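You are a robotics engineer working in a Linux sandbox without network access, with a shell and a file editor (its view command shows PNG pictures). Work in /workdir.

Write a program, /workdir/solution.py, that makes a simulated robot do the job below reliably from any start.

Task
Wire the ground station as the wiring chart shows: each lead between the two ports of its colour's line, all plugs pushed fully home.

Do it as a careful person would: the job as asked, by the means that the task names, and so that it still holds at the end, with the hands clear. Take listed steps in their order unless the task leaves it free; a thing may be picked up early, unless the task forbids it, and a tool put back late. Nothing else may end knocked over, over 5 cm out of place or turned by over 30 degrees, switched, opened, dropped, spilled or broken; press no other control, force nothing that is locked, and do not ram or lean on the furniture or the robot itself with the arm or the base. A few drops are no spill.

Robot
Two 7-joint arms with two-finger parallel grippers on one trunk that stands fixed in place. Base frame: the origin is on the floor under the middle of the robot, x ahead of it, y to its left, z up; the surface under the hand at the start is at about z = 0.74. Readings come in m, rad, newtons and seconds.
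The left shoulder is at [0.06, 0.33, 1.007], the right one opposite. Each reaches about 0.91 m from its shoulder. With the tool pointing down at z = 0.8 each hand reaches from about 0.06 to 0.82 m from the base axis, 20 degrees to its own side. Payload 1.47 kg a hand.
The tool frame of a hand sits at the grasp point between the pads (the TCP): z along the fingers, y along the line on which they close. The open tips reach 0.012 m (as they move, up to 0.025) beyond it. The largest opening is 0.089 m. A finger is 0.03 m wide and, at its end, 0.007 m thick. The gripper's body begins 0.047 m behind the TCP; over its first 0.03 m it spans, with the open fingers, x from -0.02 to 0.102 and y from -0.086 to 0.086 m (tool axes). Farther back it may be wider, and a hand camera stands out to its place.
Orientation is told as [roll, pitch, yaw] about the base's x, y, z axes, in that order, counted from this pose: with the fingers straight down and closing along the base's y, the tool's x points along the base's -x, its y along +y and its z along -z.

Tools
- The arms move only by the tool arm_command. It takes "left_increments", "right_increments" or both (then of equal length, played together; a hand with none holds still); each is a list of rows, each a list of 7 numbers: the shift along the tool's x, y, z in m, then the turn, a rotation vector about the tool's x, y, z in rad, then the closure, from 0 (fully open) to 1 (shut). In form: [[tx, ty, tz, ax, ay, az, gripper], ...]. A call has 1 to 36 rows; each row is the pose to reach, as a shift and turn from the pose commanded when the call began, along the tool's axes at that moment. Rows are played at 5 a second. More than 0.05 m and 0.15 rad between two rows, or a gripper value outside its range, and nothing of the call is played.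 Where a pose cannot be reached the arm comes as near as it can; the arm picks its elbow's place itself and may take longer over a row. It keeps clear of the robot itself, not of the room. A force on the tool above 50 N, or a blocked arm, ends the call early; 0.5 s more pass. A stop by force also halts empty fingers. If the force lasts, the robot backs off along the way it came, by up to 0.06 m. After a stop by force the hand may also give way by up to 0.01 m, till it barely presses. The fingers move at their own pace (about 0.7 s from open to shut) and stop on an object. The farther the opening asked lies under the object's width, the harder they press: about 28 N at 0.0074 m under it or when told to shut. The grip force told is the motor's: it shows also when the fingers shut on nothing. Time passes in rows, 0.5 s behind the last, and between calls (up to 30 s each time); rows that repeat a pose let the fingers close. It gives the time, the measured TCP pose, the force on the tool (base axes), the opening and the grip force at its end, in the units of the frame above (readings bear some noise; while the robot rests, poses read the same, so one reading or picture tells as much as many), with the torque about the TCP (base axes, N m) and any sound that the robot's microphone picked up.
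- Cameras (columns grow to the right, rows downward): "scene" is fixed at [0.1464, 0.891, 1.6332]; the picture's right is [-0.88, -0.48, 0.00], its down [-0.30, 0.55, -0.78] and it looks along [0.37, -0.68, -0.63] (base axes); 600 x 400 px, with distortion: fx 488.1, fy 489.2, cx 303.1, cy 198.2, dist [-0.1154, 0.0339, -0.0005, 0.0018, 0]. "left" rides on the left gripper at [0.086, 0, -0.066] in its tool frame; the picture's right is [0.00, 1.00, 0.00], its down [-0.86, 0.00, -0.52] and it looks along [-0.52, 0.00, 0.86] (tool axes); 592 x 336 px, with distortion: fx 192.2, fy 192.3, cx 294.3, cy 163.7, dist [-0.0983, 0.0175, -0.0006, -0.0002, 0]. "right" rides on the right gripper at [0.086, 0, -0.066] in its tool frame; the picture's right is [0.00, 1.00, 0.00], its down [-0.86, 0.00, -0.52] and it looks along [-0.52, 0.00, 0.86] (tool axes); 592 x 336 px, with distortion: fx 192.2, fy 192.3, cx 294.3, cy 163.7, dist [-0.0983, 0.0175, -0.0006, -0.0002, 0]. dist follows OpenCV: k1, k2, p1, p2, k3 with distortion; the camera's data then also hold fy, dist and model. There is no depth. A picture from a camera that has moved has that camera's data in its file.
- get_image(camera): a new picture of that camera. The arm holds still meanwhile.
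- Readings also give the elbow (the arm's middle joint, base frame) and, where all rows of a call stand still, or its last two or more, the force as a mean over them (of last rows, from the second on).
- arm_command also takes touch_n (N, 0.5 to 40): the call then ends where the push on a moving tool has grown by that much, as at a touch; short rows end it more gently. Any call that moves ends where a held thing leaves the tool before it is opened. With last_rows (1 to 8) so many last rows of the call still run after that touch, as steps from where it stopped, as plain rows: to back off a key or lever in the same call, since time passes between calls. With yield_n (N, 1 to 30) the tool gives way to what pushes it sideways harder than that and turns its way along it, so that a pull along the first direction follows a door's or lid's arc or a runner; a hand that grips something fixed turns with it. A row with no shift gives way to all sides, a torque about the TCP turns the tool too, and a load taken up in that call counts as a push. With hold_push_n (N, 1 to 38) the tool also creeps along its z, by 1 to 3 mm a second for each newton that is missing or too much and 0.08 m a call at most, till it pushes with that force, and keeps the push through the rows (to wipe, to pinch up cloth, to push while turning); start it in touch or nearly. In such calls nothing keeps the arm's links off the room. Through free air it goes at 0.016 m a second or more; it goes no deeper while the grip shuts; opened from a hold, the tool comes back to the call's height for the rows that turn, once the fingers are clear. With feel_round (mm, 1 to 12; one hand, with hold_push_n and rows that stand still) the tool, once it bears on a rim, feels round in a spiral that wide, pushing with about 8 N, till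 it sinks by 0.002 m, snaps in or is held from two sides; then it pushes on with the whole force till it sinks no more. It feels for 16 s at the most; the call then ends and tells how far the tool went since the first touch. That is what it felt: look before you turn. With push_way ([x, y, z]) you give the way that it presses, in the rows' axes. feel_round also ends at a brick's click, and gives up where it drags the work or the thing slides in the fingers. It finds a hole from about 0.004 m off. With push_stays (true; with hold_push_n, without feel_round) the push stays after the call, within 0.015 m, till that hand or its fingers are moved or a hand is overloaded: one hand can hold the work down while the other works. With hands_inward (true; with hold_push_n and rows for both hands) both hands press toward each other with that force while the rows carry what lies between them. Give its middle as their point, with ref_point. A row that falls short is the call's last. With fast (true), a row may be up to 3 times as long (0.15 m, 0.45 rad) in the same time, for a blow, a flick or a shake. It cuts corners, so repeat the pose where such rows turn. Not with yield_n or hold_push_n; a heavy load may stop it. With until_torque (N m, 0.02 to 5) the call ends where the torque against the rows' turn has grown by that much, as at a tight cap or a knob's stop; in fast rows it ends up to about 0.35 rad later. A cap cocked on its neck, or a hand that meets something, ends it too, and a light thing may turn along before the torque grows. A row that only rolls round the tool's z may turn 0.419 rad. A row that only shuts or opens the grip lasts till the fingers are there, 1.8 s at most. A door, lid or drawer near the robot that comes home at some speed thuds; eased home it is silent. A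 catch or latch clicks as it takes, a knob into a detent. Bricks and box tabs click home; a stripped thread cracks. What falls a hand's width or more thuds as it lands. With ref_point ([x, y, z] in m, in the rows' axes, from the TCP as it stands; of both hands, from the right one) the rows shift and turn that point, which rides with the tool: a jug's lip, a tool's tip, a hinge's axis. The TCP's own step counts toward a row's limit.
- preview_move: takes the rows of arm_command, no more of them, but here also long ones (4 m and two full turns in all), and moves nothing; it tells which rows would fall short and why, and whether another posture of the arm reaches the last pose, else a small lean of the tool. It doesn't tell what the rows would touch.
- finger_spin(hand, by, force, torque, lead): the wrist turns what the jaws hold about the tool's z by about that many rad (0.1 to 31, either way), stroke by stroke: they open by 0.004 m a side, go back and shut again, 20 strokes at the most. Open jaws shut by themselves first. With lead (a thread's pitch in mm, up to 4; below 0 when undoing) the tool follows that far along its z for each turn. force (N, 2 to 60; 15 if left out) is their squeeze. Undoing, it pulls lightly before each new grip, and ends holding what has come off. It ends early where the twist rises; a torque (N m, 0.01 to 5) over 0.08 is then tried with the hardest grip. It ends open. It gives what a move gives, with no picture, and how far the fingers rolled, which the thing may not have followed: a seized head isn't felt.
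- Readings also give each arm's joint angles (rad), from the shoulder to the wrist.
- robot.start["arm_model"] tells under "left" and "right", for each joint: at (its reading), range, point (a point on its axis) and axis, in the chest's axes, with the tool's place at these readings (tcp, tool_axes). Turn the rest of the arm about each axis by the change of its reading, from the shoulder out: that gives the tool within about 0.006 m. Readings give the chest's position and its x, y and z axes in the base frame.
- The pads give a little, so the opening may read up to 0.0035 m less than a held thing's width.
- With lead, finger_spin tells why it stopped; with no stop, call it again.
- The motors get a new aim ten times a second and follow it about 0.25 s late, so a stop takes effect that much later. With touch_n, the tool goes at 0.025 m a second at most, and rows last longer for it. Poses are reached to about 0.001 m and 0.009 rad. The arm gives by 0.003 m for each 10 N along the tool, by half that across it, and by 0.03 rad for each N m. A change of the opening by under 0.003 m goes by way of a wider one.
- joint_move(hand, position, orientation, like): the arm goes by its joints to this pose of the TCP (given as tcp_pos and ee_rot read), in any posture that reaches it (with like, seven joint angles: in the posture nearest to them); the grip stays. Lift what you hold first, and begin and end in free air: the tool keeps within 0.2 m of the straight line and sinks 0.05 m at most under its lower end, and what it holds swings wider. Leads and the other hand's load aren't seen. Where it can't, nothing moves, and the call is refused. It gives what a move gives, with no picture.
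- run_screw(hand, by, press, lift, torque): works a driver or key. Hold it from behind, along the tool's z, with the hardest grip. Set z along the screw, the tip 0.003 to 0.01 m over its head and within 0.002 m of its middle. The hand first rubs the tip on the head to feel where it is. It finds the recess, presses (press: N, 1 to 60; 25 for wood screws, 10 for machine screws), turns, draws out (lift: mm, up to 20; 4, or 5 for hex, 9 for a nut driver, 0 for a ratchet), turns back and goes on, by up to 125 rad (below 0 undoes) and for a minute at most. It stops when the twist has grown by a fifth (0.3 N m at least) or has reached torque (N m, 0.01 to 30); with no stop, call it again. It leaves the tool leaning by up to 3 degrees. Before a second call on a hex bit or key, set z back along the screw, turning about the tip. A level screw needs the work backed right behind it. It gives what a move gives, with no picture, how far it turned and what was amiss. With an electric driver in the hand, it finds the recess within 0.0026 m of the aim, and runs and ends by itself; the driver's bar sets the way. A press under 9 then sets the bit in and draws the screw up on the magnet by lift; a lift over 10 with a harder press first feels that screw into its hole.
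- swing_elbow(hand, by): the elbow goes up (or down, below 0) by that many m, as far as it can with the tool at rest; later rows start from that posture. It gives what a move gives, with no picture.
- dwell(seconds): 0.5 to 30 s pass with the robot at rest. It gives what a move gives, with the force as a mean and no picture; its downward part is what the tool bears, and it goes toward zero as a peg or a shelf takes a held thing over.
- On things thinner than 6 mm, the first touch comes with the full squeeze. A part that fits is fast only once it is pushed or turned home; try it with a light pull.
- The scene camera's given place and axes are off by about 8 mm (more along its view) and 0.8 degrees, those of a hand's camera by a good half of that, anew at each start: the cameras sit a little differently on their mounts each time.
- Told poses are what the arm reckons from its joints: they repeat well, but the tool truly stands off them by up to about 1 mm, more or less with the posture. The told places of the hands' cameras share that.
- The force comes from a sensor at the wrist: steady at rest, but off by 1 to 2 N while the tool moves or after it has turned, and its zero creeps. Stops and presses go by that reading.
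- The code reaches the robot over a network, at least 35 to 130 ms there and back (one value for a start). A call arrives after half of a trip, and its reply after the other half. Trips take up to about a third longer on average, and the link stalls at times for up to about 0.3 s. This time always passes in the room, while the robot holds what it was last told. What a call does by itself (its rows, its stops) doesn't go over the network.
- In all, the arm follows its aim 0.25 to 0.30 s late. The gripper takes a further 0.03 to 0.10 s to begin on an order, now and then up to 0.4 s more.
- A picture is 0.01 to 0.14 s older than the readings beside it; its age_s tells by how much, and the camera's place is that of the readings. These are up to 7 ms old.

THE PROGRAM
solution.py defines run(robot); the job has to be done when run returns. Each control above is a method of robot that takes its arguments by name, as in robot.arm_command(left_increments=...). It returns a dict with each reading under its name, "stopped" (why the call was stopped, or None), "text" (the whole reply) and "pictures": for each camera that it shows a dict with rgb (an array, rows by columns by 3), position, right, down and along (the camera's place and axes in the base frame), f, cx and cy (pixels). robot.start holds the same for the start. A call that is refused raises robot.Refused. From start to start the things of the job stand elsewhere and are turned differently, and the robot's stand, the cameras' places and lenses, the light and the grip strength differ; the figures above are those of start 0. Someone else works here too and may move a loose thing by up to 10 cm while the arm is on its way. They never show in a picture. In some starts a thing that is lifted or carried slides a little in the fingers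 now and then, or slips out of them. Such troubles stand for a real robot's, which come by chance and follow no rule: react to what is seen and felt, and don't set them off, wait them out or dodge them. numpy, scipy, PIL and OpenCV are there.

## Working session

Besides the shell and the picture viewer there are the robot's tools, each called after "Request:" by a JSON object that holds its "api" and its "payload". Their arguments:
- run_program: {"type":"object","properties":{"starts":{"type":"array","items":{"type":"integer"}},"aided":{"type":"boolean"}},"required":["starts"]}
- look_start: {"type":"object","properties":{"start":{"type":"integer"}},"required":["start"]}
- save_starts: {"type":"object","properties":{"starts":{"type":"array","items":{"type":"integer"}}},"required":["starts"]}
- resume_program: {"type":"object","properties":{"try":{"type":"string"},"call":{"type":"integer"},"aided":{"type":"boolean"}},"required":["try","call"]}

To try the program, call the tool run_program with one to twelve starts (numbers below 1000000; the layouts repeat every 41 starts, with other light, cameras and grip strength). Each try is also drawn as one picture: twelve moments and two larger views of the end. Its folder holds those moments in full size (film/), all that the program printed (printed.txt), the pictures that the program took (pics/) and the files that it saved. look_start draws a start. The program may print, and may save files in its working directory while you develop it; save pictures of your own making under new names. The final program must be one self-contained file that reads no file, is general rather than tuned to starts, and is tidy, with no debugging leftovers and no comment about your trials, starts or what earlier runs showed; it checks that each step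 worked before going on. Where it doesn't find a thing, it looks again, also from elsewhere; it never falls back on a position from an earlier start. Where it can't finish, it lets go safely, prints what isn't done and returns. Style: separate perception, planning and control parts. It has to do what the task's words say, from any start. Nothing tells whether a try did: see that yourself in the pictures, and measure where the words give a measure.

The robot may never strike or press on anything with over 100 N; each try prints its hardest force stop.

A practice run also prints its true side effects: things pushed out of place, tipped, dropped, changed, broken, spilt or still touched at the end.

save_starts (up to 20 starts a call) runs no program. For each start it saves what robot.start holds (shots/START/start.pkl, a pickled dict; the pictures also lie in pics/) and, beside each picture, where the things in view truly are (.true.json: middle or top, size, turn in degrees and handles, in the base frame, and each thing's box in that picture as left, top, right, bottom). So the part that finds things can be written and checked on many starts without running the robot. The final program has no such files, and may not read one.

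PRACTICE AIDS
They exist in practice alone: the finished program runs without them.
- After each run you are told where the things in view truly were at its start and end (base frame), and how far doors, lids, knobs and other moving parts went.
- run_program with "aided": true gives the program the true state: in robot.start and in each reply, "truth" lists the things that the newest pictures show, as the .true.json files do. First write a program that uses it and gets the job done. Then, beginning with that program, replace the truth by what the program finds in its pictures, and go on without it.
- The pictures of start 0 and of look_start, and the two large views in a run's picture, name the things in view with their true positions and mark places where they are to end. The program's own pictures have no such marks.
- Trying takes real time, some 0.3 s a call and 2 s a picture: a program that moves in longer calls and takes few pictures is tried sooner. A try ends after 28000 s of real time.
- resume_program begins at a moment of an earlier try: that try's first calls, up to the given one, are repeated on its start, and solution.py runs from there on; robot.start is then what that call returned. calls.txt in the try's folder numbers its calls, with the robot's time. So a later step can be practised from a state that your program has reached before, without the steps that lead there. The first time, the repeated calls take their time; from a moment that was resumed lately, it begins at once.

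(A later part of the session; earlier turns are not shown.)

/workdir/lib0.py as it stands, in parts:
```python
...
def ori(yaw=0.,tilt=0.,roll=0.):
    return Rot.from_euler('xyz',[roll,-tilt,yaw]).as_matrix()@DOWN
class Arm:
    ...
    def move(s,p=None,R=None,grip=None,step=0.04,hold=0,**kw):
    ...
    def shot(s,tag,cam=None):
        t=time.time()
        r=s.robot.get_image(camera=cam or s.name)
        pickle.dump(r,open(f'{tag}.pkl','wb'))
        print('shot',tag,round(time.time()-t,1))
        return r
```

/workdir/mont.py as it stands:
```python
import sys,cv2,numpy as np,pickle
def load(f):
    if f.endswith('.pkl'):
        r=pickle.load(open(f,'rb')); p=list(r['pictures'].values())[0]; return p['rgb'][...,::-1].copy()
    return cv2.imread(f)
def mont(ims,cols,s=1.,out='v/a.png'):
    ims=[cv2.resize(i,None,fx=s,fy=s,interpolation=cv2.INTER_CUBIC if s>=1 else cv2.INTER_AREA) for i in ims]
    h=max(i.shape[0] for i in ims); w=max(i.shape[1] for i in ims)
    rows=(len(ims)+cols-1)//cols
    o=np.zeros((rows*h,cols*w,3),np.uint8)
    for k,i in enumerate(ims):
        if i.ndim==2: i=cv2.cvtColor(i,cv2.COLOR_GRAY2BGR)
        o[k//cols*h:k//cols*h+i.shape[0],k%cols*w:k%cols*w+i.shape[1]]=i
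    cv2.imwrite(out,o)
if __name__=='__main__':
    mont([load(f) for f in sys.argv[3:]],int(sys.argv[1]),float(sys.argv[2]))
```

Request:
{"api": "run_program", "payload": {"starts": [3,4,17], "aided": true}}

```text
start 3: the program ran to its end; ended at 35 s after 32 calls; force stops 0; side effects: none; picture: runs/003_start3/film.png
truly, at the start (base frame, m): red lead middle [0.417, -0.097, 0.743]; red plug middle [0.537, -0.064, 0.746], turned -87.0 degrees; red plug middle [0.54, -0.116, 0.746], turned -87.0 degrees; blue lead middle [0.432, -0.342, 0.743]; blue plug middle [0.556, -0.334, 0.746], turned -98.0 degrees; blue plug middle [0.548, -0.385, 0.746], turned -98.0 degrees; black lead middle [0.412, 0.012, 0.743]; black plug middle [0.535, 0.026, 0.746], turned -96.0 degrees; black plug middle [0.53, -0.026, 0.746], turned -96.0 degrees; yellow lead middle [0.349, -0.19, 0.742]; yellow plug middle [0.471, -0.158, 0.746], turned -87.0 degrees; yellow plug middle [0.474, -0.21, 0.746], turned -87.0 degrees; green lead middle [0.375, 0.182, 0.743]; green plug middle [0.496, 0.146, 0.746], turned -119.0 degrees; green plug middle [0.471, 0.1, 0.746], turned -119.0 degrees; signal booster middle [0.43, 0.354, 0.769], turned -90.0 degrees
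truly, at the end (base frame, m): red lead middle [0.417, -0.097, 0.743]; red plug middle [0.537, -0.064, 0.746], turned -87.0 degrees; red plug middle [0.54, -0.116, 0.746], turned -87.0 degrees; blue lead middle [0.432, -0.342, 0.743]; blue plug middle [0.556, -0.334, 0.746], turned -98.0 degrees; blue plug middle [0.548, -0.385, 0.746], turned -98.0 degrees; black lead middle [0.412, 0.012, 0.743]; black plug middle [0.535, 0.026, 0.746], turned -96.0 degrees; black plug middle [0.53, -0.026, 0.746], turned -96.0 degrees; yellow lead middle [0.349, -0.19, 0.742]; yellow plug middle [0.471, -0.158, 0.746], turned -87.0 degrees; yellow plug middle [0.474, -0.21, 0.746], turned -87.0 degrees; green lead middle [0.375, 0.182, 0.743]; green plug middle [0.496, 0.146, 0.746], turned -119.0 degrees; green plug middle [0.471, 0.1, 0.746], turned -119.0 degrees; orange element middle [0.43, 0.404, 0.764], turned -90.0 degrees
.........................................................................................................................................................................................................................................................................................................................................................................................................................................................................................................................................................................................................................................................................................................................................................................................................................................................................................................................................................................................................................................................................................................................................................................................................................................................................................................................................................................................................................................................................................................................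..........................................................................................................................................................................................................................................................................................................................................................................................................................................................................................................................................................................................................................................................................................................................................................................................................................................................................................................................................................................................................................................................................

start 4: the program ran to its end; ended at 38 s after 32 calls; force stops 0; side effects: none; picture: runs/003_start4/film.png
truly, at the start (base frame, m): red lead middle [0.353, 0.039, 0.743]; red plug middle [0.466, 0.091, 0.746], turned -78.0 degrees; red plug middle [0.477, 0.04, 0.746], turned -78.0 degrees; blue lead middle [0.307, -0.191, 0.743]; blue plug middle [0.425, -0.15, 0.746], turned -83.0 degrees; blue plug middle [0.431, -0.202, 0.746], turned -83.0 degrees; black lead middle [0.411, 0.201, 0.743]; black plug middle [0.534, 0.186, 0.746], turned -109.0 degrees; black plug middle [0.517, 0.137, 0.746], turned -109.0 degrees; yellow lead middle [0.398, -0.099, 0.743]; yellow plug middle [0.517, -0.058, 0.746], turned -83.0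 degrees; yellow plug middle [0.524, -0.11, 0.746], turned -83.0 degrees; green lead middle [0.413, 0.265, 0.743]; green plug middle [0.532, 0.307, 0.746], turned -82.0 degrees; green plug middle [0.539, 0.255, 0.746], turned -86.0 degrees; signal booster middle [0.38, 0.504, 0.769], turned -90.0 degrees
truly, at the end (base frame, m): red lead middle [0.353, 0.039, 0.743]; red plug middle [0.466, 0.091, 0.746], turned -78.0 degrees; red plug middle [0.477, 0.04, 0.746], turned -78.0 degrees; blue lead middle [0.307, -0.191, 0.743]; blue plug middle [0.425, -0.15, 0.746], turned -83.0 degrees; blue plug middle [0.431, -0.202, 0.746], turned -83.0 degrees; black lead middle [0.411, 0.201, 0.743]; black plug middle [0.534, 0.186, 0.746], turned -109.0 degrees; black plug middle [0.517, 0.137, 0.746], turned -109.0 degrees; yellow lead middle [0.398, -0.099, 0.743]; yellow plug middle [0.517, -0.058, 0.746], turned -83.0 degrees; yellow plug middle [0.524, -0.11, 0.746], turned -83.0 degrees; green lead middle [0.413, 0.265, 0.743]; green plug middle [0.532, 0.307, 0.746], turned -82.0 degrees; green plug middle [0.539, 0.255, 0.746], turned -86.0 degrees; signal booster middle [0.38, 0.504, 0.769], turned -90.0 degrees
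................................................................................................................................................................................................................................................................................................................................................................................................................................................................................................................................................................................................................................................................................................................................................................................................................................................................................................................................................................................................................................................................................................................................................................................................................................................................................................................................................................................................................................................................................................................................................................................................................................................................................................................................................................................................................................................................................................................................................................................................................................................................................................................................................................................................................................................................................................................................................................................................................................................................................................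...................................................................................................

start 17: the program ran to its end; ended at 39 s after 32 calls; force stops 0; side effects: none; picture: runs/003_start17/film.png
truly, at the start (base frame, m): red lead middle [0.455, 0.173, 0.743]; red plug middle [0.577, 0.146, 0.746], turned -115.0 degrees; red plug middle [0.555, 0.098, 0.746], turned -115.0 degrees; blue lead middle [0.442, -0.143, 0.743]; blue plug middle [0.566, -0.14, 0.746], turned -101.0 degrees; blue plug middle [0.557, -0.191, 0.746], turned -101.0 degrees; black lead middle [0.412, 0.273, 0.744]; black plug middle [0.533, 0.257, 0.746], turned -109.0 degrees; black plug middle [0.519, 0.207, 0.746], turned -109.0 degrees; yellow lead middle [0.433, -0.006, 0.743]; yellow plug middle [0.559, -0.01, 0.746], turned -104.0 degrees; yellow plug middle [0.547, -0.06, 0.746], turned -104.0 degrees; green lead middle [0.397, 0.345, 0.744]; green plug middle [0.524, 0.373, 0.746], turned -83.0 degrees; green plug middle [0.516, 0.325, 0.746], turned -89.0 degrees; signal booster middle [0.43, 0.554, 0.769], turned -90.0 degrees
truly, at the end (base frame, m): red lead middle [0.455, 0.173, 0.743]; red plug middle [0.577, 0.146, 0.746], turned -115.0 degrees; red plug middle [0.555, 0.098, 0.746], turned -115.0 degrees; blue lead middle [0.442, -0.143, 0.743]; blue plug middle [0.566, -0.14, 0.746], turned -101.0 degrees; blue plug middle [0.557, -0.191, 0.746], turned -101.0 degrees; black lead middle [0.412, 0.273, 0.744]; black plug middle [0.533, 0.257, 0.746], turned -109.0 degrees; black plug middle [0.519, 0.207, 0.746], turned -109.0 degrees; yellow lead middle [0.433, -0.006, 0.743]; yellow plug middle [0.559, -0.01, 0.746],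 turned -104.0 degrees; yellow plug middle [0.547, -0.06, 0.746], turned -104.0 degrees; green lead middle [0.397, 0.345, 0.744]; green plug middle [0.524, 0.373, 0.746], turned -83.0 degrees; green plug middle [0.516, 0.325, 0.746], turned -89.0 degrees; orange element middle [0.43, 0.604, 0.764], turned -90.0 degrees
...............................................................................................................................................................................................................................................................................................................................................................................................................................................................................................................................................................................................................................................................................................................................................................................................................................................................................................................................................................................................................................................................................................................................................................................................................................................................................................................................................................................................................................................................................................................................................................................................................................................................................................................................................................................................................................................................................................................................................................................................................................................................................................................................................................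....................................................................................................................................................................................................................................................................................................................................................................................................................................
```

```bash
cd /workdir; ls runs; grep -v shot runs/*3_start3/printed.txt | cut -c1-170
```

```text
002_start4
003_start17
003_start3
003_start4
right t=1.4 real=1.1 p=[ 0.3496 -0.4207  1.0492] want=[ 0.35 -0.42  1.05] rot=[0.002, 0.0, 0.004] F=[-0.1, 0.1, 0.1] w=0.0887 g=0.1 stop=None pics=[]
left t=3.2 real=1.3 p=[0.4195 0.0495 1.    ] want=[0.42 0.05 1.  ] rot=[0.0, -0.696, -0.002] F=[-0.2, 0.4, -0.3] w=0.0887 g=0.0 stop=None pics=[]
left t=5.0 real=1.2 p=[0.5168 0.0974 0.8606] want=[0.516  0.0979 0.86  ] rot=[-0.002, -0.501, 0.002] F=[0.4, -0.1, 0.5] w=0.0887 g=0.1 stop=None pics=[]
left t=6.8 real=1.8 p=[0.5151 0.0989 0.8603] want=[0.516  0.0979 0.86  ] rot=[-0.002, -0.302, -0.501] F=[-0.1, 0.2, -0.2] w=0.0887 g=0.1 stop=None pics=[]
left t=8.9 real=1.3 p=[ 0.5272 -0.0023  0.8394] want=[ 0.526  -0.0021  0.84  ] rot=[0.307, -0.597, -0.002] F=[0.0, 0.1, 0.1] w=0.0887 g=0.1 stop=None pics=[]
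left t=10.4 real=1.1 p=[ 0.5257 -0.1022  0.8589] want=[ 0.526  -0.1021  0.86  ] rot=[0.002, -0.454, 0.503] F=[0.7, 0.0, -0.2] w=0.0887 g=0.2 stop=None pics=[]
left t=12.3 real=1.7 p=[ 0.5256 -0.151   0.8608] want=[ 0.526  -0.1521  0.86  ] rot=[-0.304, -0.602, -0.002] F=[0.2, -0.1, -0.1] w=0.0887 g=0.0 stop=None pics=[]
left t=14.2 real=1.5 p=[ 0.5164 -0.1534  0.84  ] want=[ 0.516  -0.1521  0.84  ] rot=[-0.003, -0.302, -0.4] F=[0.0, 0.0, 0.4] w=0.0887 g=0.0 stop=None pics=[]
left t=16.5 real=2.1 p=[0.4194 0.1003 1.0002] want=[0.42 0.1  1.  ] rot=[-0.002, -0.201, 0.0] F=[0.0, 0.0, -0.4] w=0.0887 g=0.0 stop=None pics=[]
left t=18.9 real=2.9 p=[0.3494 0.4198 1.0519] want=[0.35 0.42 1.05] rot=[0.0, 0.002, 0.005] F=[0.0, 0.0, 0.2] w=0.0887 g=0.3 stop=None pics=[]
right t=21.5 real=2.6 p=[ 0.4211 -0.05    1.0009] want=[ 0.42 -0.05  1.  ] rot=[0.005, -0.698, -0.003] F=[0.6, 1.3, 0.7] w=0.0887 g=0.1 stop=None pics=[]
right t=23.8 real=2.0 p=[ 0.5157 -0.3026  0.8611] want=[ 0.516  -0.3021  0.86  ] rot=[0.0, -0.504, 0.002] F=[0.2, 1.4, 0.6] w=0.0887 g=0.0 stop=None pics=[]
right t=25.6 real=1.6 p=[ 0.5151 -0.3019  0.8593] want=[ 0.516  -0.3021  0.86  ] rot=[-0.003, -0.295, 0.504] F=[0.6, 0.9, 0.0] w=0.0887 g=0.0 stop=None pics=[]
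right t=27.6 real=1.6 p=[ 0.5276 -0.202   0.8406] want=[ 0.526  -0.2021  0.84  ] rot=[-0.297, -0.602, -0.007] F=[0.2, 1.8, 0.0] w=0.0887 g=0.1 stop=None pics=[]
right t=29.1 real=1.3 p=[ 0.5263 -0.1026  0.8592] want=[ 0.526  -0.1021  0.86  ] rot=[-0.005, -0.447, -0.503] F=[-0.2, 1.1, 0.0] w=0.0887 g=0.0 stop=None pics=[]
right t=31.1 real=1.6 p=[ 0.5248 -0.0518  0.861 ] want=[ 0.526  -0.0521  0.86  ] rot=[0.302, -0.604, 0.006] F=[-0.1, 0.9, 1.1] w=0.0887 g=0.1 stop=None pics=[]
right t=32.8 real=1.4 p=[ 0.5157 -0.0513  0.8392] want=[ 0.516  -0.0521  0.84  ] rot=[0.002, -0.297, 0.398] F=[0.5, 0.6, 0.3] w=0.0887 g=0.0 stop=None pics=[]
right t=34.5 real=1.8 p=[ 0.4203 -0.101   0.9998] want=[ 0.42 -0.1   1.  ] rot=[0.002, -0.211, -0.002] F=[0.0, 0.6, 0.2] w=0.0887 g=0.0 stop=None pics=[]



..........................................................................................................................................................................
```

```bash
cd /workdir; mkdir -p src; cat > src/10_geometry.py <<'EOF'
# ============================================================================ geometry

DOWN = np.diag([-1.0, 1.0, -1.0])
UP = np.array([0.0, 0.0, 1.0])


def turn(vector):
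    return Rotation.from_rotvec(vector).as_matrix()


def turn_vector(matrix):
    return Rotation.from_matrix(matrix).as_rotvec()


def tool_axes(yaw=0.0, tilt=0.0, roll=0.0):
    """Tool axes with the fingers pointing down and, by tilt, ahead along yaw."""
    return Rotation.from_euler("xyz", [roll, -tilt, yaw]).as_matrix() @ DOWN


def heading(yaw):
    return np.array([np.cos(yaw), np.sin(yaw), 0.0])


def wrapped(angle):
    return (angle + np.pi) % (2 * np.pi) - np.pi


def unit(vectors):
    return vectors / np.linalg.norm(vectors, axis=-1, keepdims=True)


class View:
    """A picture with its camera; mount is the camera's offset (shift, turn) from its told place."""

    def __init__(self, picture, mount=np.zeros(6)):
        self.rgb = np.asarray(picture["rgb"], np.float32)
        self.focal = np.array([picture["f"], picture.get("fy", picture["f"])])
        self.centre = np.array([picture["cx"], picture["cy"]])
        self.dist = np.array(picture.get("dist", np.zeros(5)), float)
        axes = np.column_stack([picture["right"], picture["down"], picture["along"]])
        self.told_axes = Rotation.from_matrix(axes).as_matrix()
        self.told_position = np.array(picture["position"], float)
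        self.remount(mount)

    def remount(self, mount):
        self.position = self.told_position + self.told_axes @ mount[:3]
        self.axes = self.told_axes @ turn(mount[3:])

    def _distorted(self, flat):
        k1, k2, p1, p2, k3 = self.dist
        x, y = flat[..., 0], flat[..., 1]
        r2 = x * x + y * y
        gain = 1 + r2 * (k1 + r2 * (k2 + r2 * k3))
        return np.stack([x * gain + 2 * p1 * x * y + p2 * (r2 + 2 * x * x),
                         y * gain + p1 * (r2 + 2 * y * y) + 2 * p2 * x * y], -1)

    def project(self, points):
        local = (np.asarray(points) - self.position) @ self.axes
        flat = np.clip(local[..., :2] / np.maximum(local[..., 2:], 1e-6), -3, 3)
        return self._distorted(flat) * self.focal + self.centre

    def rays(self, pixels):
        seen = (np.asarray(pixels, float) - self.centre) / self.focal
        flat = seen.copy()
        for _ in range(20):
            flat += 0.9 * (seen - self._distorted(flat))
        return unit(np.concatenate([flat, np.ones_like(flat[..., :1])], -1) @ self.axes.T)

    def on_level(self, pixels, height):
        rays = self.rays(pixels)
        return self.position + rays * (height - self.position[2]) / rays[..., 2:]

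    def inside(self, pixels, margin=0):
        rows, columns = self.rgb.shape[:2]
        return ((pixels[..., 0] >= margin) & (pixels[..., 0] <= columns - 1 - margin)
                & (pixels[..., 1] >= margin) & (pixels[..., 1] <= rows - 1 - margin))

    def sample(self, pixels, image=None, method=cv2.INTER_LINEAR):
        """Values of the picture, or of a map of its size, at a 2-D grid of pixels."""
        return cv2.remap(self.rgb if image is None else image, pixels.astype(np.float32), None,
                         method, borderMode=cv2.BORDER_REPLICATE)
EOF
cat > dev.py <<'EOF'
import numpy as np, cv2, pickle, glob, json, os, itertools, time
from dataclasses import dataclass
from scipy.spatial.transform import Rotation
from scipy.optimize import least_squares
from scipy import ndimage
from mont import mont
np.set_printoptions(precision=4,suppress=True,linewidth=170)
for _f in sorted(glob.glob('/workdir/src/*.py')): exec(compile(open(_f).read(),_f,'exec'))
def pic(f):
    if f.endswith('.pkl'): return list(pickle.load(open(f,'rb'))['pictures'].values())[0]
    d=json.load(open(f[:-4]+'.json')); d['rgb']=cv2.imread(f)[...,::-1].copy(); return d
def bgr(a): return np.ascontiguousarray(np.clip(a,0,255).astype(np.uint8)[...,::-1])
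EOF
cat > t1.py <<'EOF'
from dev import *
d='runs/002_start4/'
V=[View(pic(d+f'a{i}.pkl')) for i in (0,1,2,3)]
obs={'bat':[(450,208),(1560-888,56),(454,746-504),(1592-888,746-504)],'h12':[(265,210),(1323-888,45),(182,747-504),(1321-888,746-504)],'h5':[(313,209),(1391-888,46),(249,747-504),(1400-888,746-504)]}
for k,o in obs.items():
    A=np.zeros((3,3));b=np.zeros(3)
    for v,p in zip(V,o):
        r=v.rays((np.array(p)+.5)/1.5-.5); M=np.eye(3)-np.outer(r,r); A+=M; b+=M@v.position
    P=np.linalg.solve(A,b); print(k,P)
out=[]
for v in V:
    y,z=np.meshgrid(np.arange(0.36,-0.2,-0.0004),np.arange(0.81,0.735,-0.0004))
    out.append(bgr(v.sample(v.project(np.stack([y*0+P[0],y,z],-1)),method=cv2.INTER_CUBIC)))
mont(out,1)
print(pic(d+'a0.pkl')['position'],repr(pic(d+'a0.pkl')['down']), np.abs(pic(d+'a0.pkl')['rgb'].astype(int)-pic(d+'pics/002_left.png')['rgb']).max())
EOF
python3 t1.py
```

```text
bat [0.5855 0.2073 0.7671]
h12 [0.5863 0.0447 0.7668]
h5 [0.5862 0.089  0.7668]
[0.3922 0.2001 0.9167] array([ 0.5065, -0.0026,  0.8623]) 0
```

View /workdir/v/a.png

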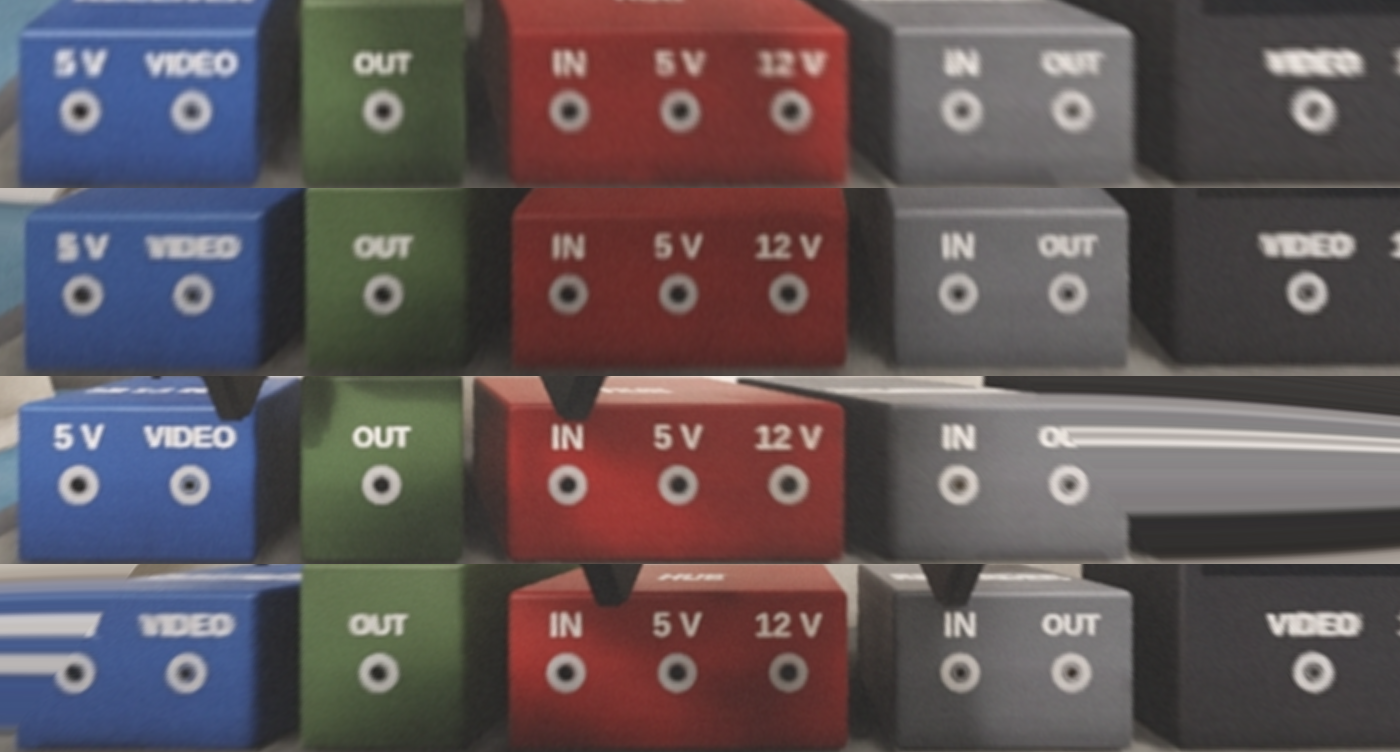

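```bash
cd /workdir; cat > t2.py <<'EOF'
from dev import *
RING_R,HOLE_R,PORT_H,TABLE=0.008,0.0038,0.030,0.74
def ring_candidates(view):
    step=0.001
    g=np.arange(-11,12)*step; r=np.hypot(*np.meshgrid(g,g))
    tpl=cv2.GaussianBlur(((r>HOLE_R)&(r<RING_R)).astype(np.float32),(0,0),1.0)
    white=view.rgb.min(2)
    ys=view.position[1]+np.arange(-0.4,0.4,step); zs=TABLE+PORT_H+np.arange(-22,23)*step
    y,z=np.meshgrid(ys,zs); found=[]
    for x in view.position[0]+np.arange(0.08,0.55,0.012):
        P=np.stack([np.full_like(y,x),y,z],-1); px=view.project(P)
        im=view.sample(px,white)
        sc=cv2.matchTemplate(im,tpl,cv2.TM_CCOEFF_NORMED)
        amp=cv2.matchTemplate(im,tpl-tpl.mean(),cv2.TM_CCORR)/((tpl-tpl.mean())**2).sum()
        ok=cv2.erode(view.inside(px).astype(np.uint8),np.ones((19,19),np.uint8))[11:-11,11:-11]>0
        pk=(sc>0.65)&(amp>20)&ok&(sc==cv2.dilate(sc,np.ones((9,9),np.uint8)))
        for i,j in zip(*np.nonzero(pk)): found.append((sc[i,j],px[i+11,j+11],amp[i,j]))
    found.sort(key=lambda f:-f[0]); keep=[]
    for s,p,a in found:
        if all(np.linalg.norm(p-q)>4 for _,q,_ in keep): keep.append((s,p,a))
    return [(s,view.on_level(p,TABLE+PORT_H),a) for s,p,a in keep]
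def ring_centre(view,P,yaw=0.,inner=False):
    side=heading(yaw+np.pi/2); white=view.rgb.min(2)
    ang=np.linspace(0,2*np.pi,48,endpoint=False); dirs=np.cos(ang)[:,None]*side+np.sin(ang)[:,None]*UP
    rad=np.arange(0.0055,0.0115,0.0001) if not inner else np.arange(0.006,0.001,-0.0001)
    for it in range(4):
        px=view.project(P+dirs[:,None]*rad[None,:,None])
        if not view.inside(px).all(): return None
        pr=ndimage.map_coordinates(white,[px[...,1],px[...,0]],order=1)
        hi=pr[:,:15].max(1); lo=pr[:,-15:].min(1)
        r=rad[0]+(rad[1]-rad[0])*np.array([np.argmax((p<(h+l)/2)&(np.arange(len(p))>np.argmax(p[:15]))) for p,h,l in zip(pr,hi,lo)])
        A=np.column_stack([np.cos(ang),np.sin(ang),np.ones(48)])
        w=(hi-lo>15)*1.
        if w.sum()<40: return None
        for k in range(4):
            c=np.linalg.lstsq(A*w[:,None],r*w,rcond=None)[0]; e=A@c-r; w=(hi-lo>15)/np.sqrt(1+(e/0.0004)**2)
        P=P+c[0]*side+c[1]*UP
    if np.sqrt(np.mean(e**2))>0.0005: return None
    return view.project(P),c[2]
def survey(V,verbose=True):
    C=[(s,P,i) for i,v in enumerate(V) for s,P,a in ring_candidates(v)]
    C.sort(key=lambda c:-c[0]); groups=[]
    for s,P,i in C:
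        for g in groups:
            if np.linalg.norm((g[0][1]-P)*[0.5,1,1])<0.012: g.append((s,P,i)); break
        else: groups.append([(s,P,i)])
    groups.sort(key=lambda g:-g[0][1][1])
    if verbose: print(' rejected',[(round(float(g[0][0]),2),len(g)) for g in groups if g[0][0]<0.85], 'min',min(c[0] for g in groups if g[0][0]>=.85 for c in g))
    groups=[g for g in groups if g[0][0]>0.85]
    obs=[];pts=[]
    for g in groups:
        o=[(len(pts),i,*r) for s,P,i in g if s>0.8 and (r:=ring_centre(V[i],P))]
        if len(o)>=2: obs+=o; pts.append(g[0][1])
    def res(x):
        for v in V: v.remount(x[:6])
        P=x[6:].reshape(-1,3)
        return np.concatenate([V[i].project(P[k])-px for k,i,px,r in obs]+[x[:3]/0.005*.15,x[3:6]/0.008*.15])
    f=least_squares(res,np.r_[np.zeros(6),np.ravel(pts)],x_scale=0.001,loss='soft_l1',f_scale=0.3)
    e=res(f.x); sd=np.sqrt(np.diag(np.linalg.inv(f.jac.T@f.jac)))*e.std()
    P=f.x[6:].reshape(-1,3)
    if verbose:
        print(' n',len(obs),'rms',e.std().round(3),'mount',f.x[:6]*1000,'sd',(sd[:6]*1000).round(2),'r',np.median([o[3] for o in obs]))
        print(P.T)
    return f.x[:6],P
if __name__=='__main__':
  for s in (3,4,17):
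    for h in ('left','right'):
        print(s,h); V=[View(pic(f'runs/003_start{s}/{h}{k}.pkl')) for k in range(7)]
        m,P=survey(V); pickle.dump((m,P),open(f'cal_{s}_{h}.pkl','wb'))
EOF
time python3 t2.py
```

```text
3 left
 rejected [(0.7, 1), (0.7, 1), (0.7, 3), (0.68, 1), (0.68, 1), (0.82, 2), (0.75, 1), (0.79, 1), (0.81, 2), (0.68, 3), (0.67, 2), (0.68, 1), (0.79, 1)] min 0.8634024
 n 50 rms 0.118 mount [ 0.3503  5.5235 -1.1425 -1.4956 16.3867 -7.3083] sd [0.17 0.18 0.09 0.42 0.49 0.26] r 0.007699339550742889
[[ 0.6344  0.6347  0.6348  0.635   0.6351  0.6351  0.6352  0.6353  0.6377  0.6378]
 [ 0.1818  0.1379  0.062  -0.0121 -0.0561 -0.1001 -0.1682 -0.2122 -0.3105 -0.3591]
 [ 0.7735  0.7734  0.7734  0.7733  0.7732  0.7733  0.7732  0.7732  0.7719  0.7719]]
3 right
 rejected [(0.66, 1), (0.69, 1), (0.68, 2), (0.67, 1), (0.66, 1), (0.67, 1), (0.65, 1), (0.7, 1), (0.68, 2), (0.66, 1), (0.78, 1), (0.79, 1), (0.68, 1), (0.79, 2), (0.71, 2), (0.65, 1), (0.68, 1), (0.66, 1), (0.69, 1), (0.75, 1), (0.66, 1), (0.71, 1), (0.69, 1), (0.79, 1), (0.75, 1), (0.8, 1), (0.72, 1)] min 0.656832
 n 42 rms 0.186 mount [ 0.8594 -2.1573  3.7074 -8.2822 -4.6536  6.0588] sd [0.32 0.37 0.19 0.87 1.1  0.7 ] r 0.008236529270693451
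[[ 0.632   0.6346  0.6353  0.6342  0.6351  0.6369  0.6355  0.6362  0.6354  0.6361  0.6347  0.6356  0.6347]
 [ 0.0582 -0.014  -0.0575 -0.0578 -0.1017 -0.1685 -0.1699 -0.2131 -0.2138 -0.3095 -0.3093 -0.3577 -0.3571]
 [ 0.7769  0.7755  0.7748  0.7759  0.7751  0.7744  0.775   0.7747  0.7748  0.7745  0.7755  0.7747  0.7753]]
4 left
 rejected [(0.68, 1), (0.69, 1), (0.68, 3), (0.66, 1), (0.68, 1), (0.69, 2), (0.82, 3), (0.78, 1), (0.81, 1), (0.67, 3), (0.66, 1), (0.68, 1), (0.66, 1), (0.73, 1), (0.78, 1)] min 0.85409355
 n 50 rms 0.339 mount [ 2.2299  6.1289 -1.8982 -0.021  -1.9098 -1.5195] sd [0.58 0.5  0.39 1.26 1.8  0.97] r 0.007744981879788299
[[ 0.5864  0.5862  0.5858  0.5859  0.5861  0.586   0.5861  0.5862  0.586   0.5853]
 [ 0.3292  0.285   0.209   0.1349  0.0909  0.0467 -0.0215 -0.0653 -0.162  -0.2093]
 [ 0.7723  0.7724  0.7734  0.7733  0.7734  0.7735  0.7736  0.7736  0.774   0.7745]]
4 right
 rejected [(0.66, 1), (0.67, 1), (0.77, 1), (0.74, 1), (0.68, 1), (0.71, 1), (0.68, 1), (0.66, 1), (0.67, 1), (0.66, 2), (0.79, 1), (0.75, 1), (0.68, 1), (0.75, 1), (0.79, 3), (0.66, 1), (0.67, 1), (0.7, 1), (0.7, 1), (0.67, 1), (0.75, 1), (0.7, 1), (0.67, 1), (0.69, 2), (0.76, 1), (0.77, 1), (0.79, 1), (0.68, 1), (0.77, 1), (0.73, 1)] min 0.66410047
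 n 51 rms 0.068 mount [ 1.5271 -3.2109  5.6381 -1.6039  5.5772 -3.4642] sd [0.09 0.11 0.06 0.25 0.33 0.24] r 0.00850627890007559
[[ 0.5864  0.5868  0.5878  0.5855  0.5866  0.5855  0.5863  0.5858  0.5859  0.5854  0.5858  0.5853  0.5854  0.5847  0.5851  0.5845  0.5853]
 [ 0.3323  0.2884  0.2125  0.1371  0.1369  0.0929  0.0925  0.049   0.0482 -0.0195 -0.0199 -0.0636 -0.0636 -0.1596 -0.1594 -0.2073 -0.2077]
 [ 0.7734  0.7731  0.7726  0.7744  0.7732  0.7743  0.7734  0.7741  0.7736  0.7741  0.7736  0.7741  0.7738  0.7744  0.7739  0.7745  0.7738]]
17 left
 rejected [(0.7, 2), (0.71, 2), (0.83, 2), (0.66, 1), (0.68, 1), (0.7, 1), (0.77, 1), (0.67, 1), (0.67, 1), (0.65, 1), (0.66, 2), (0.77, 1), (0.78, 1), (0.66, 1), (0.76, 1), (0.81, 1), (0.65, 1), (0.68, 1), (0.67, 1), (0.72, 1), (0.74, 1), (0.7, 1), (0.81, 1)] min 0.85989785
 n 49 rms 0.217 mount [ 2.046   0.2174  2.2597  5.0043 -2.714  -5.5957] sd [0.37 0.51 0.22 0.76 0.99 0.45] r 0.00796601230046606
[[ 0.6338  0.6339  0.6339  0.6346  0.6353  0.6365  0.6368  0.6368  0.6351  0.6357]
 [ 0.3821  0.3382  0.2622  0.1883  0.1441  0.0998  0.0314 -0.0128 -0.1073 -0.1553]
 [ 0.7723  0.7723  0.7724  0.7722  0.7719  0.7714  0.7714  0.7714  0.7727  0.7726]]
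17 right
 rejected [(0.66, 1), (0.71, 1), (0.65, 1), (0.78, 1), (0.72, 1), (0.75, 1), (0.75, 2), (0.66, 1), (0.77, 3), (0.73, 1), (0.79, 1), (0.81, 1)] min 0.7778943
 n 47 rms 0.148 mount [-5.0563  1.7546 -1.9884 -0.1973 -0.8581 -2.4843] sd [0.22 0.25 0.13 0.54 0.61 0.31] r 0.007620293848054321
[[ 0.6335  0.6338  0.6337  0.6339  0.6342  0.6344  0.6345  0.6343  0.6343]
 [ 0.3352  0.26    0.1859  0.1418  0.0978  0.0296 -0.0145 -0.1107 -0.1586]
 [ 0.7726  0.7726  0.7728  0.7728  0.7727  0.7727  0.7727  0.7731  0.773 ]]
real	0m17.905s
user	0m20.829s
sys	0m0.316s
```

```bash
cd /workdir; python3 - <<'EOF'
s=open('t2.py').read()
s=s.replace("0.008,0.0038,0.030,0.74","0.008,0.0038,0.033,0.74")
a=s.index('def ring_centre'); b=s.index('def survey')
s=s[:a]+'''def ring_centre(view,P,yaw=0.):
    side=heading(yaw+np.pi/2); white=view.rgb.min(2); step=0.00025
    g=np.arange(-44,45)*step; r=np.hypot(*np.meshgrid(g,g))
    tpl=cv2.GaussianBlur(((r>HOLE_R)&(r<RING_R)).astype(np.float32),(0,0),3.0)
    g=np.arange(-56,57)*step; a,b=np.meshgrid(g,g)
    px=view.project(P+a[...,None]*side+b[...,None]*UP)
    if not view.inside(px[12:-12,12:-12]).all(): return None
    sc=cv2.matchTemplate(view.sample(px,white),tpl,cv2.TM_CCOEFF_NORMED)
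    i,j=np.unravel_index(sc[1:-1,1:-1].argmax(),(23,23)); i+=1;j+=1
    if sc[i,j]<0.86: return None
    pk=lambda l,m,r:0.5*(l-r)/(l-2*m+r)
    P=P+(j-12+pk(*sc[i,j-1:j+2]))*step*side+(i-12+pk(*sc[i-1:i+2,j]))*step*UP
    return view.project(P),sc[i,j]
'''+s[b:]
s=s.replace("        print(P.T)","        print(P.T); E=np.linalg.norm(e[:-6].reshape(-1,2),axis=1); print([(obs[k][0],obs[k][1],round(float(obs[k][3]),2),round(float(E[k]),2)) for k in np.argsort(-E)[:4]])")
s=s.replace("    if verbose: print(' rej","    if 0: print(' rej")
open('t2.py','w').write(s)
EOF
python3 t2.py
```

```text
3 left
 n 47 rms 0.112 mount [ 0.2651  5.556  -1.3017 -1.7971 16.485  -7.1545] sd [0.18 0.21 0.11 0.48 0.53 0.31] r 0.94616693
[[ 0.6352  0.6353  0.6347  0.6383  0.6349  0.635   0.6353  0.6359  0.6353  0.6358  0.6354  0.637   0.6378]
 [ 0.1821  0.1379  0.0619  0.0652 -0.0122 -0.0562 -0.1004 -0.1    -0.1683 -0.2131 -0.2123 -0.3099 -0.3592]
 [ 0.7731  0.7732  0.7736  0.772   0.7735  0.7735  0.7733  0.773   0.7734  0.773   0.7735  0.7724  0.772 ]]
[(4, 4, 0.95, 0.3), (5, 4, 0.95, 0.3), (2, 1, 0.95, 0.29), (5, 1, 0.95, 0.25)]
3 right
 n 49 rms 0.202 mount [ 0.6463 -2.1287  3.7141 -8.4228 -4.0627  6.4981] sd [0.34 0.33 0.17 0.84 0.88 0.44] r 0.9748349
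[[ 0.6325  0.6323  0.6346  0.6347  0.635   0.6351  0.6353  0.6352  0.6351  0.6353]
 [ 0.1773  0.1335  0.0596 -0.014  -0.0578 -0.1018 -0.1698 -0.2138 -0.3096 -0.3577]
 [ 0.7767  0.7769  0.7758  0.7755  0.7753  0.7752  0.7752  0.775   0.7752  0.775 ]]
[(7, 2, 0.97, 0.64), (2, 6, 0.97, 0.63), (6, 2, 0.96, 0.61), (7, 4, 0.97, 0.58)]
4 left
 n 46 rms 0.321 mount [ 2.4641  6.1862 -1.7836  0.366  -1.6733 -1.3552] sd [0.57 0.57 0.41 1.44 1.87 1.11] r 0.9381316
[[ 0.5868  0.5859  0.586   0.5799  0.5861  0.5862  0.5861  0.588   0.5841  0.5843  0.5862  0.5856]
 [ 0.3294  0.285   0.2093  0.2031  0.1352  0.0911  0.047  -0.0231 -0.0205 -0.0641 -0.1617 -0.2092]
 [ 0.7723  0.773   0.7735  0.7765  0.7733  0.7732  0.7733  0.7726  0.7748  0.7748  0.7737  0.7741]]
[(6, 4, 0.94, 0.89), (5, 4, 0.93, 0.84), (2, 3, 0.9, 0.77), (2, 2, 0.96, 0.76)]
4 right
 n 51 rms 0.088 mount [ 1.3979 -3.3343  5.6631 -1.7536  6.0619 -3.8332] sd [0.1  0.13 0.07 0.3  0.36 0.25] r 0.9588771
[[ 0.5857  0.5863  0.5875  0.585   0.5864  0.5852  0.5861  0.5855  0.5859  0.5852  0.5844  0.5854  0.5852  0.5846  0.5857]
 [ 0.3315  0.288   0.2124  0.1368  0.1368  0.0929  0.0924  0.0487  0.0482 -0.0196 -0.0192 -0.0636 -0.1596 -0.2074 -0.2081]
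 [ 0.7737  0.7733  0.7727  0.7743  0.7733  0.7743  0.7735  0.7742  0.7736  0.7741  0.7743  0.7739  0.774   0.7744  0.7736]]
[(11, 1, 0.95, 0.28), (12, 1, 0.97, 0.24), (2, 0, 0.96, 0.22), (9, 0, 0.96, 0.22)]
17 left
 n 54 rms 0.226 mount [ 2.0422  1.0665  2.0185  5.4352 -2.7901 -5.7306] sd [0.34 0.36 0.2  0.7  0.96 0.44] r 0.96575195
[[ 0.6337  0.6341  0.6342  0.6349  0.6353  0.6363  0.6368  0.6366  0.6359  0.6361]
 [ 0.3819  0.3381  0.2621  0.1882  0.1441  0.0999  0.0313 -0.0126 -0.1078 -0.1556]
 [ 0.7732  0.7731  0.773   0.7728  0.7728  0.7723  0.7723  0.7725  0.7731  0.7731]]
[(7, 1, 0.96, 0.98), (0, 1, 0.99, 0.64), (3, 1, 0.96, 0.63), (1, 1, 0.98, 0.6)]
17 right
 n 48 rms 0.144 mount [-5.1957  1.7563 -1.9552 -0.2475 -0.3875 -2.5486] sd [0.21 0.24 0.12 0.48 0.59 0.31] r 0.9490839
[[ 0.6328  0.6336  0.6336  0.6338  0.6342  0.6345  0.6346  0.6342  0.6343]
 [ 0.3345  0.2599  0.1858  0.1418  0.0978  0.0296 -0.0145 -0.1107 -0.1586]
 [ 0.7729  0.7728  0.7728  0.7728  0.7727  0.7727  0.7727  0.7731  0.773 ]]
[(6, 5, 0.93, 0.43), (5, 5, 0.92, 0.4), (2, 3, 0.92, 0.38), (1, 0, 0.97, 0.36)]
```

```bash
cd /workdir; cat >> lib0.py <<'EOF'
_log=open('log.txt','w')
def print(*a):
    _log.write(' '.join(str(x) for x in a)+'\n'); _log.flush()
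np.set_printoptions(precision=4,suppress=True)
TILT=0.2
def hd(y): return np.array([np.cos(y),np.sin(y),0])
def fine(A,p,R,**kw):
    A.move(p,R,hold=1,**kw)
    A.move(p,R,hold=1,**kw)
def pick(A,front,yaw):
    # front: middle of the body's front face
    R=ori(yaw,TILT)
    corner=R@np.array([-0.015,0,0.0255])
    p=front-0.005*hd(yaw)-corner; p[2]=0.74+0.0255*np.cos(TILT)+0.015*np.sin(TILT)+0.0015
    A.move(p+[0,0,0.04],R,grip=0.68); fine(A,p+[0,0,0.008],R)
    A.move(p-[0,0,0.006],R,touch_n=2.5,step=0.002); A.move(A.p+[0,0,0.0015],R)
    A.move(grip=1,hold=1)
    H=A.R.T@(front-A.p); H[1]=0
    print('H',H)
    return H
EOF
cat lib0.py > solution.py; cat >> solution.py <<'EOF'
def run(robot):
    L=Arm(robot,'left'); R=Arm(robot,'right')
    R.move([0.35,-0.42,1.05],ori(0,0)); L.r=R.r
    L.move([0.5,0.15,0.86],ori(0.3,0.5))
    for k in range(3):
        r=L.shot(f'settle{k}'); p=r['pictures']['left']; print(p['position'],p['along'],p['age_s']); robot.dwell(seconds=0.5)
    yaw=np.radians(12)
    H=pick(L,np.array([0.466,0.091,0.746])+0.010*hd(yaw),yaw); L.shot('g0')
    L.move(L.p+[0,0,0.04])
    port=np.array([0.586,0.136,0.7733]); Q=ori(0,TILT)
    def at(gap,dy=0,dz=0): return port+[-gap,dy,dz]-Q@H
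    fine(L,at(0.035),Q); L.shot('p0'); L.shot('s0','scene')
    fine(L,at(0.025),Q); L.shot('p1')
    print('home x',at(0))
    for dy,dz in ((0,0.006),(0,0.003),(0,0.0015),(0,0),(0,-0.0015),(0,-0.003),(0.003,0),(0.0015,0),(-0.0015,0),(-0.003,0)):
        print('--',dy,dz)
        fine(L,at(0.014,dy,dz),Q)
        r=L.move(at(-0.002,dy,dz),Q,touch_n=4,step=0.002)
        print('RES',dy,dz,(L.p-at(0))*1000,r['left_force'],r['left_ft_torque'],r.get('sound'),r['text'].split('\n')[-1][:60])
        L.move(at(0.014,dy,dz),Q)
    fine(L,at(0.014),Q); L.shot('p2')
    for g in np.arange(0.010,-0.005,-0.001):
        r=L.move(at(g),Q,hold=1); print('RES',round(g,4),(L.p-at(0))*1000,r['left_force'],r['left_ft_torque'],r['text'].split('\n')[-1][:100])
    L.shot('p3'); L.shot('s1','scene')
    L.move(grip=0.72,hold=1); L.move(L.p+[-0.01,0,0.04]); r=L.shot('p4'); print([t for t in r['truth'] if t['name']=='red plug']); L.shot('s2','scene')
EOF

```

```text
(no output)
```

Request:
{"api": "run_program", "payload": {"starts": [4], "aided": true}}

```text
start 4: the program ran to its end; ended at 83 s after 87 calls; force stops 0; side effects: none; picture: runs/004_start4/film.png
truly, at the start (base frame, m): red lead middle [0.353, 0.039, 0.743]; red plug middle [0.466, 0.091, 0.746], turned -78.0 degrees; red plug middle [0.477, 0.04, 0.746], turned -78.0 degrees; blue lead middle [0.307, -0.191, 0.743]; blue plug middle [0.425, -0.15, 0.746], turned -83.0 degrees; blue plug middle [0.431, -0.202, 0.746], turned -83.0 degrees; black lead middle [0.411, 0.201, 0.743]; black plug middle [0.534, 0.186, 0.746], turned -109.0 degrees; black plug middle [0.517, 0.137, 0.746], turned -109.0 degrees; yellow lead middle [0.398, -0.099, 0.743]; yellow plug middle [0.517, -0.058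, 0.746], turned -83.0 degrees; yellow plug middle [0.524, -0.11, 0.746], turned -83.0 degrees; green lead middle [0.413, 0.265, 0.743]; green plug middle [0.532, 0.307, 0.746], turned -82.0 degrees; green plug middle [0.539, 0.255, 0.746], turned -86.0 degrees; signal booster middle [0.38, 0.504, 0.769], turned -90.0 degrees
truly, at the end (base frame, m): red lead middle [0.427, 0.136, 0.751]; red plug middle [0.574, 0.137, 0.774], turned -94.0 degrees; red plug middle [0.487, 0.031, 0.746], turned -120.0 degrees; blue lead middle [0.307, -0.191, 0.743]; blue plug middle [0.425, -0.15, 0.746], turned -83.0 degrees; blue plug middle [0.431, -0.202, 0.746], turned -83.0 degrees; black lead middle [0.411, 0.201, 0.743]; black plug middle [0.534, 0.186, 0.746], turned -109.0 degrees; black plug middle [0.517, 0.137, 0.746], turned -109.0 degrees; yellow lead middle [0.398, -0.099, 0.743]; yellow plug middle [0.517, -0.058, 0.746], turned -83.0 degrees; yellow plug middle [0.524, -0.11, 0.746], turned -83.0 degrees; green lead middle [0.413, 0.265, 0.743]; green plug middle [0.532, 0.307, 0.746], turned -82.0 degrees; green plug middle [0.539, 0.255, 0.746], turned -86.0 degrees; wiring chart middle [0.829, 0.11, 0.903], turned -90.0 degrees
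```

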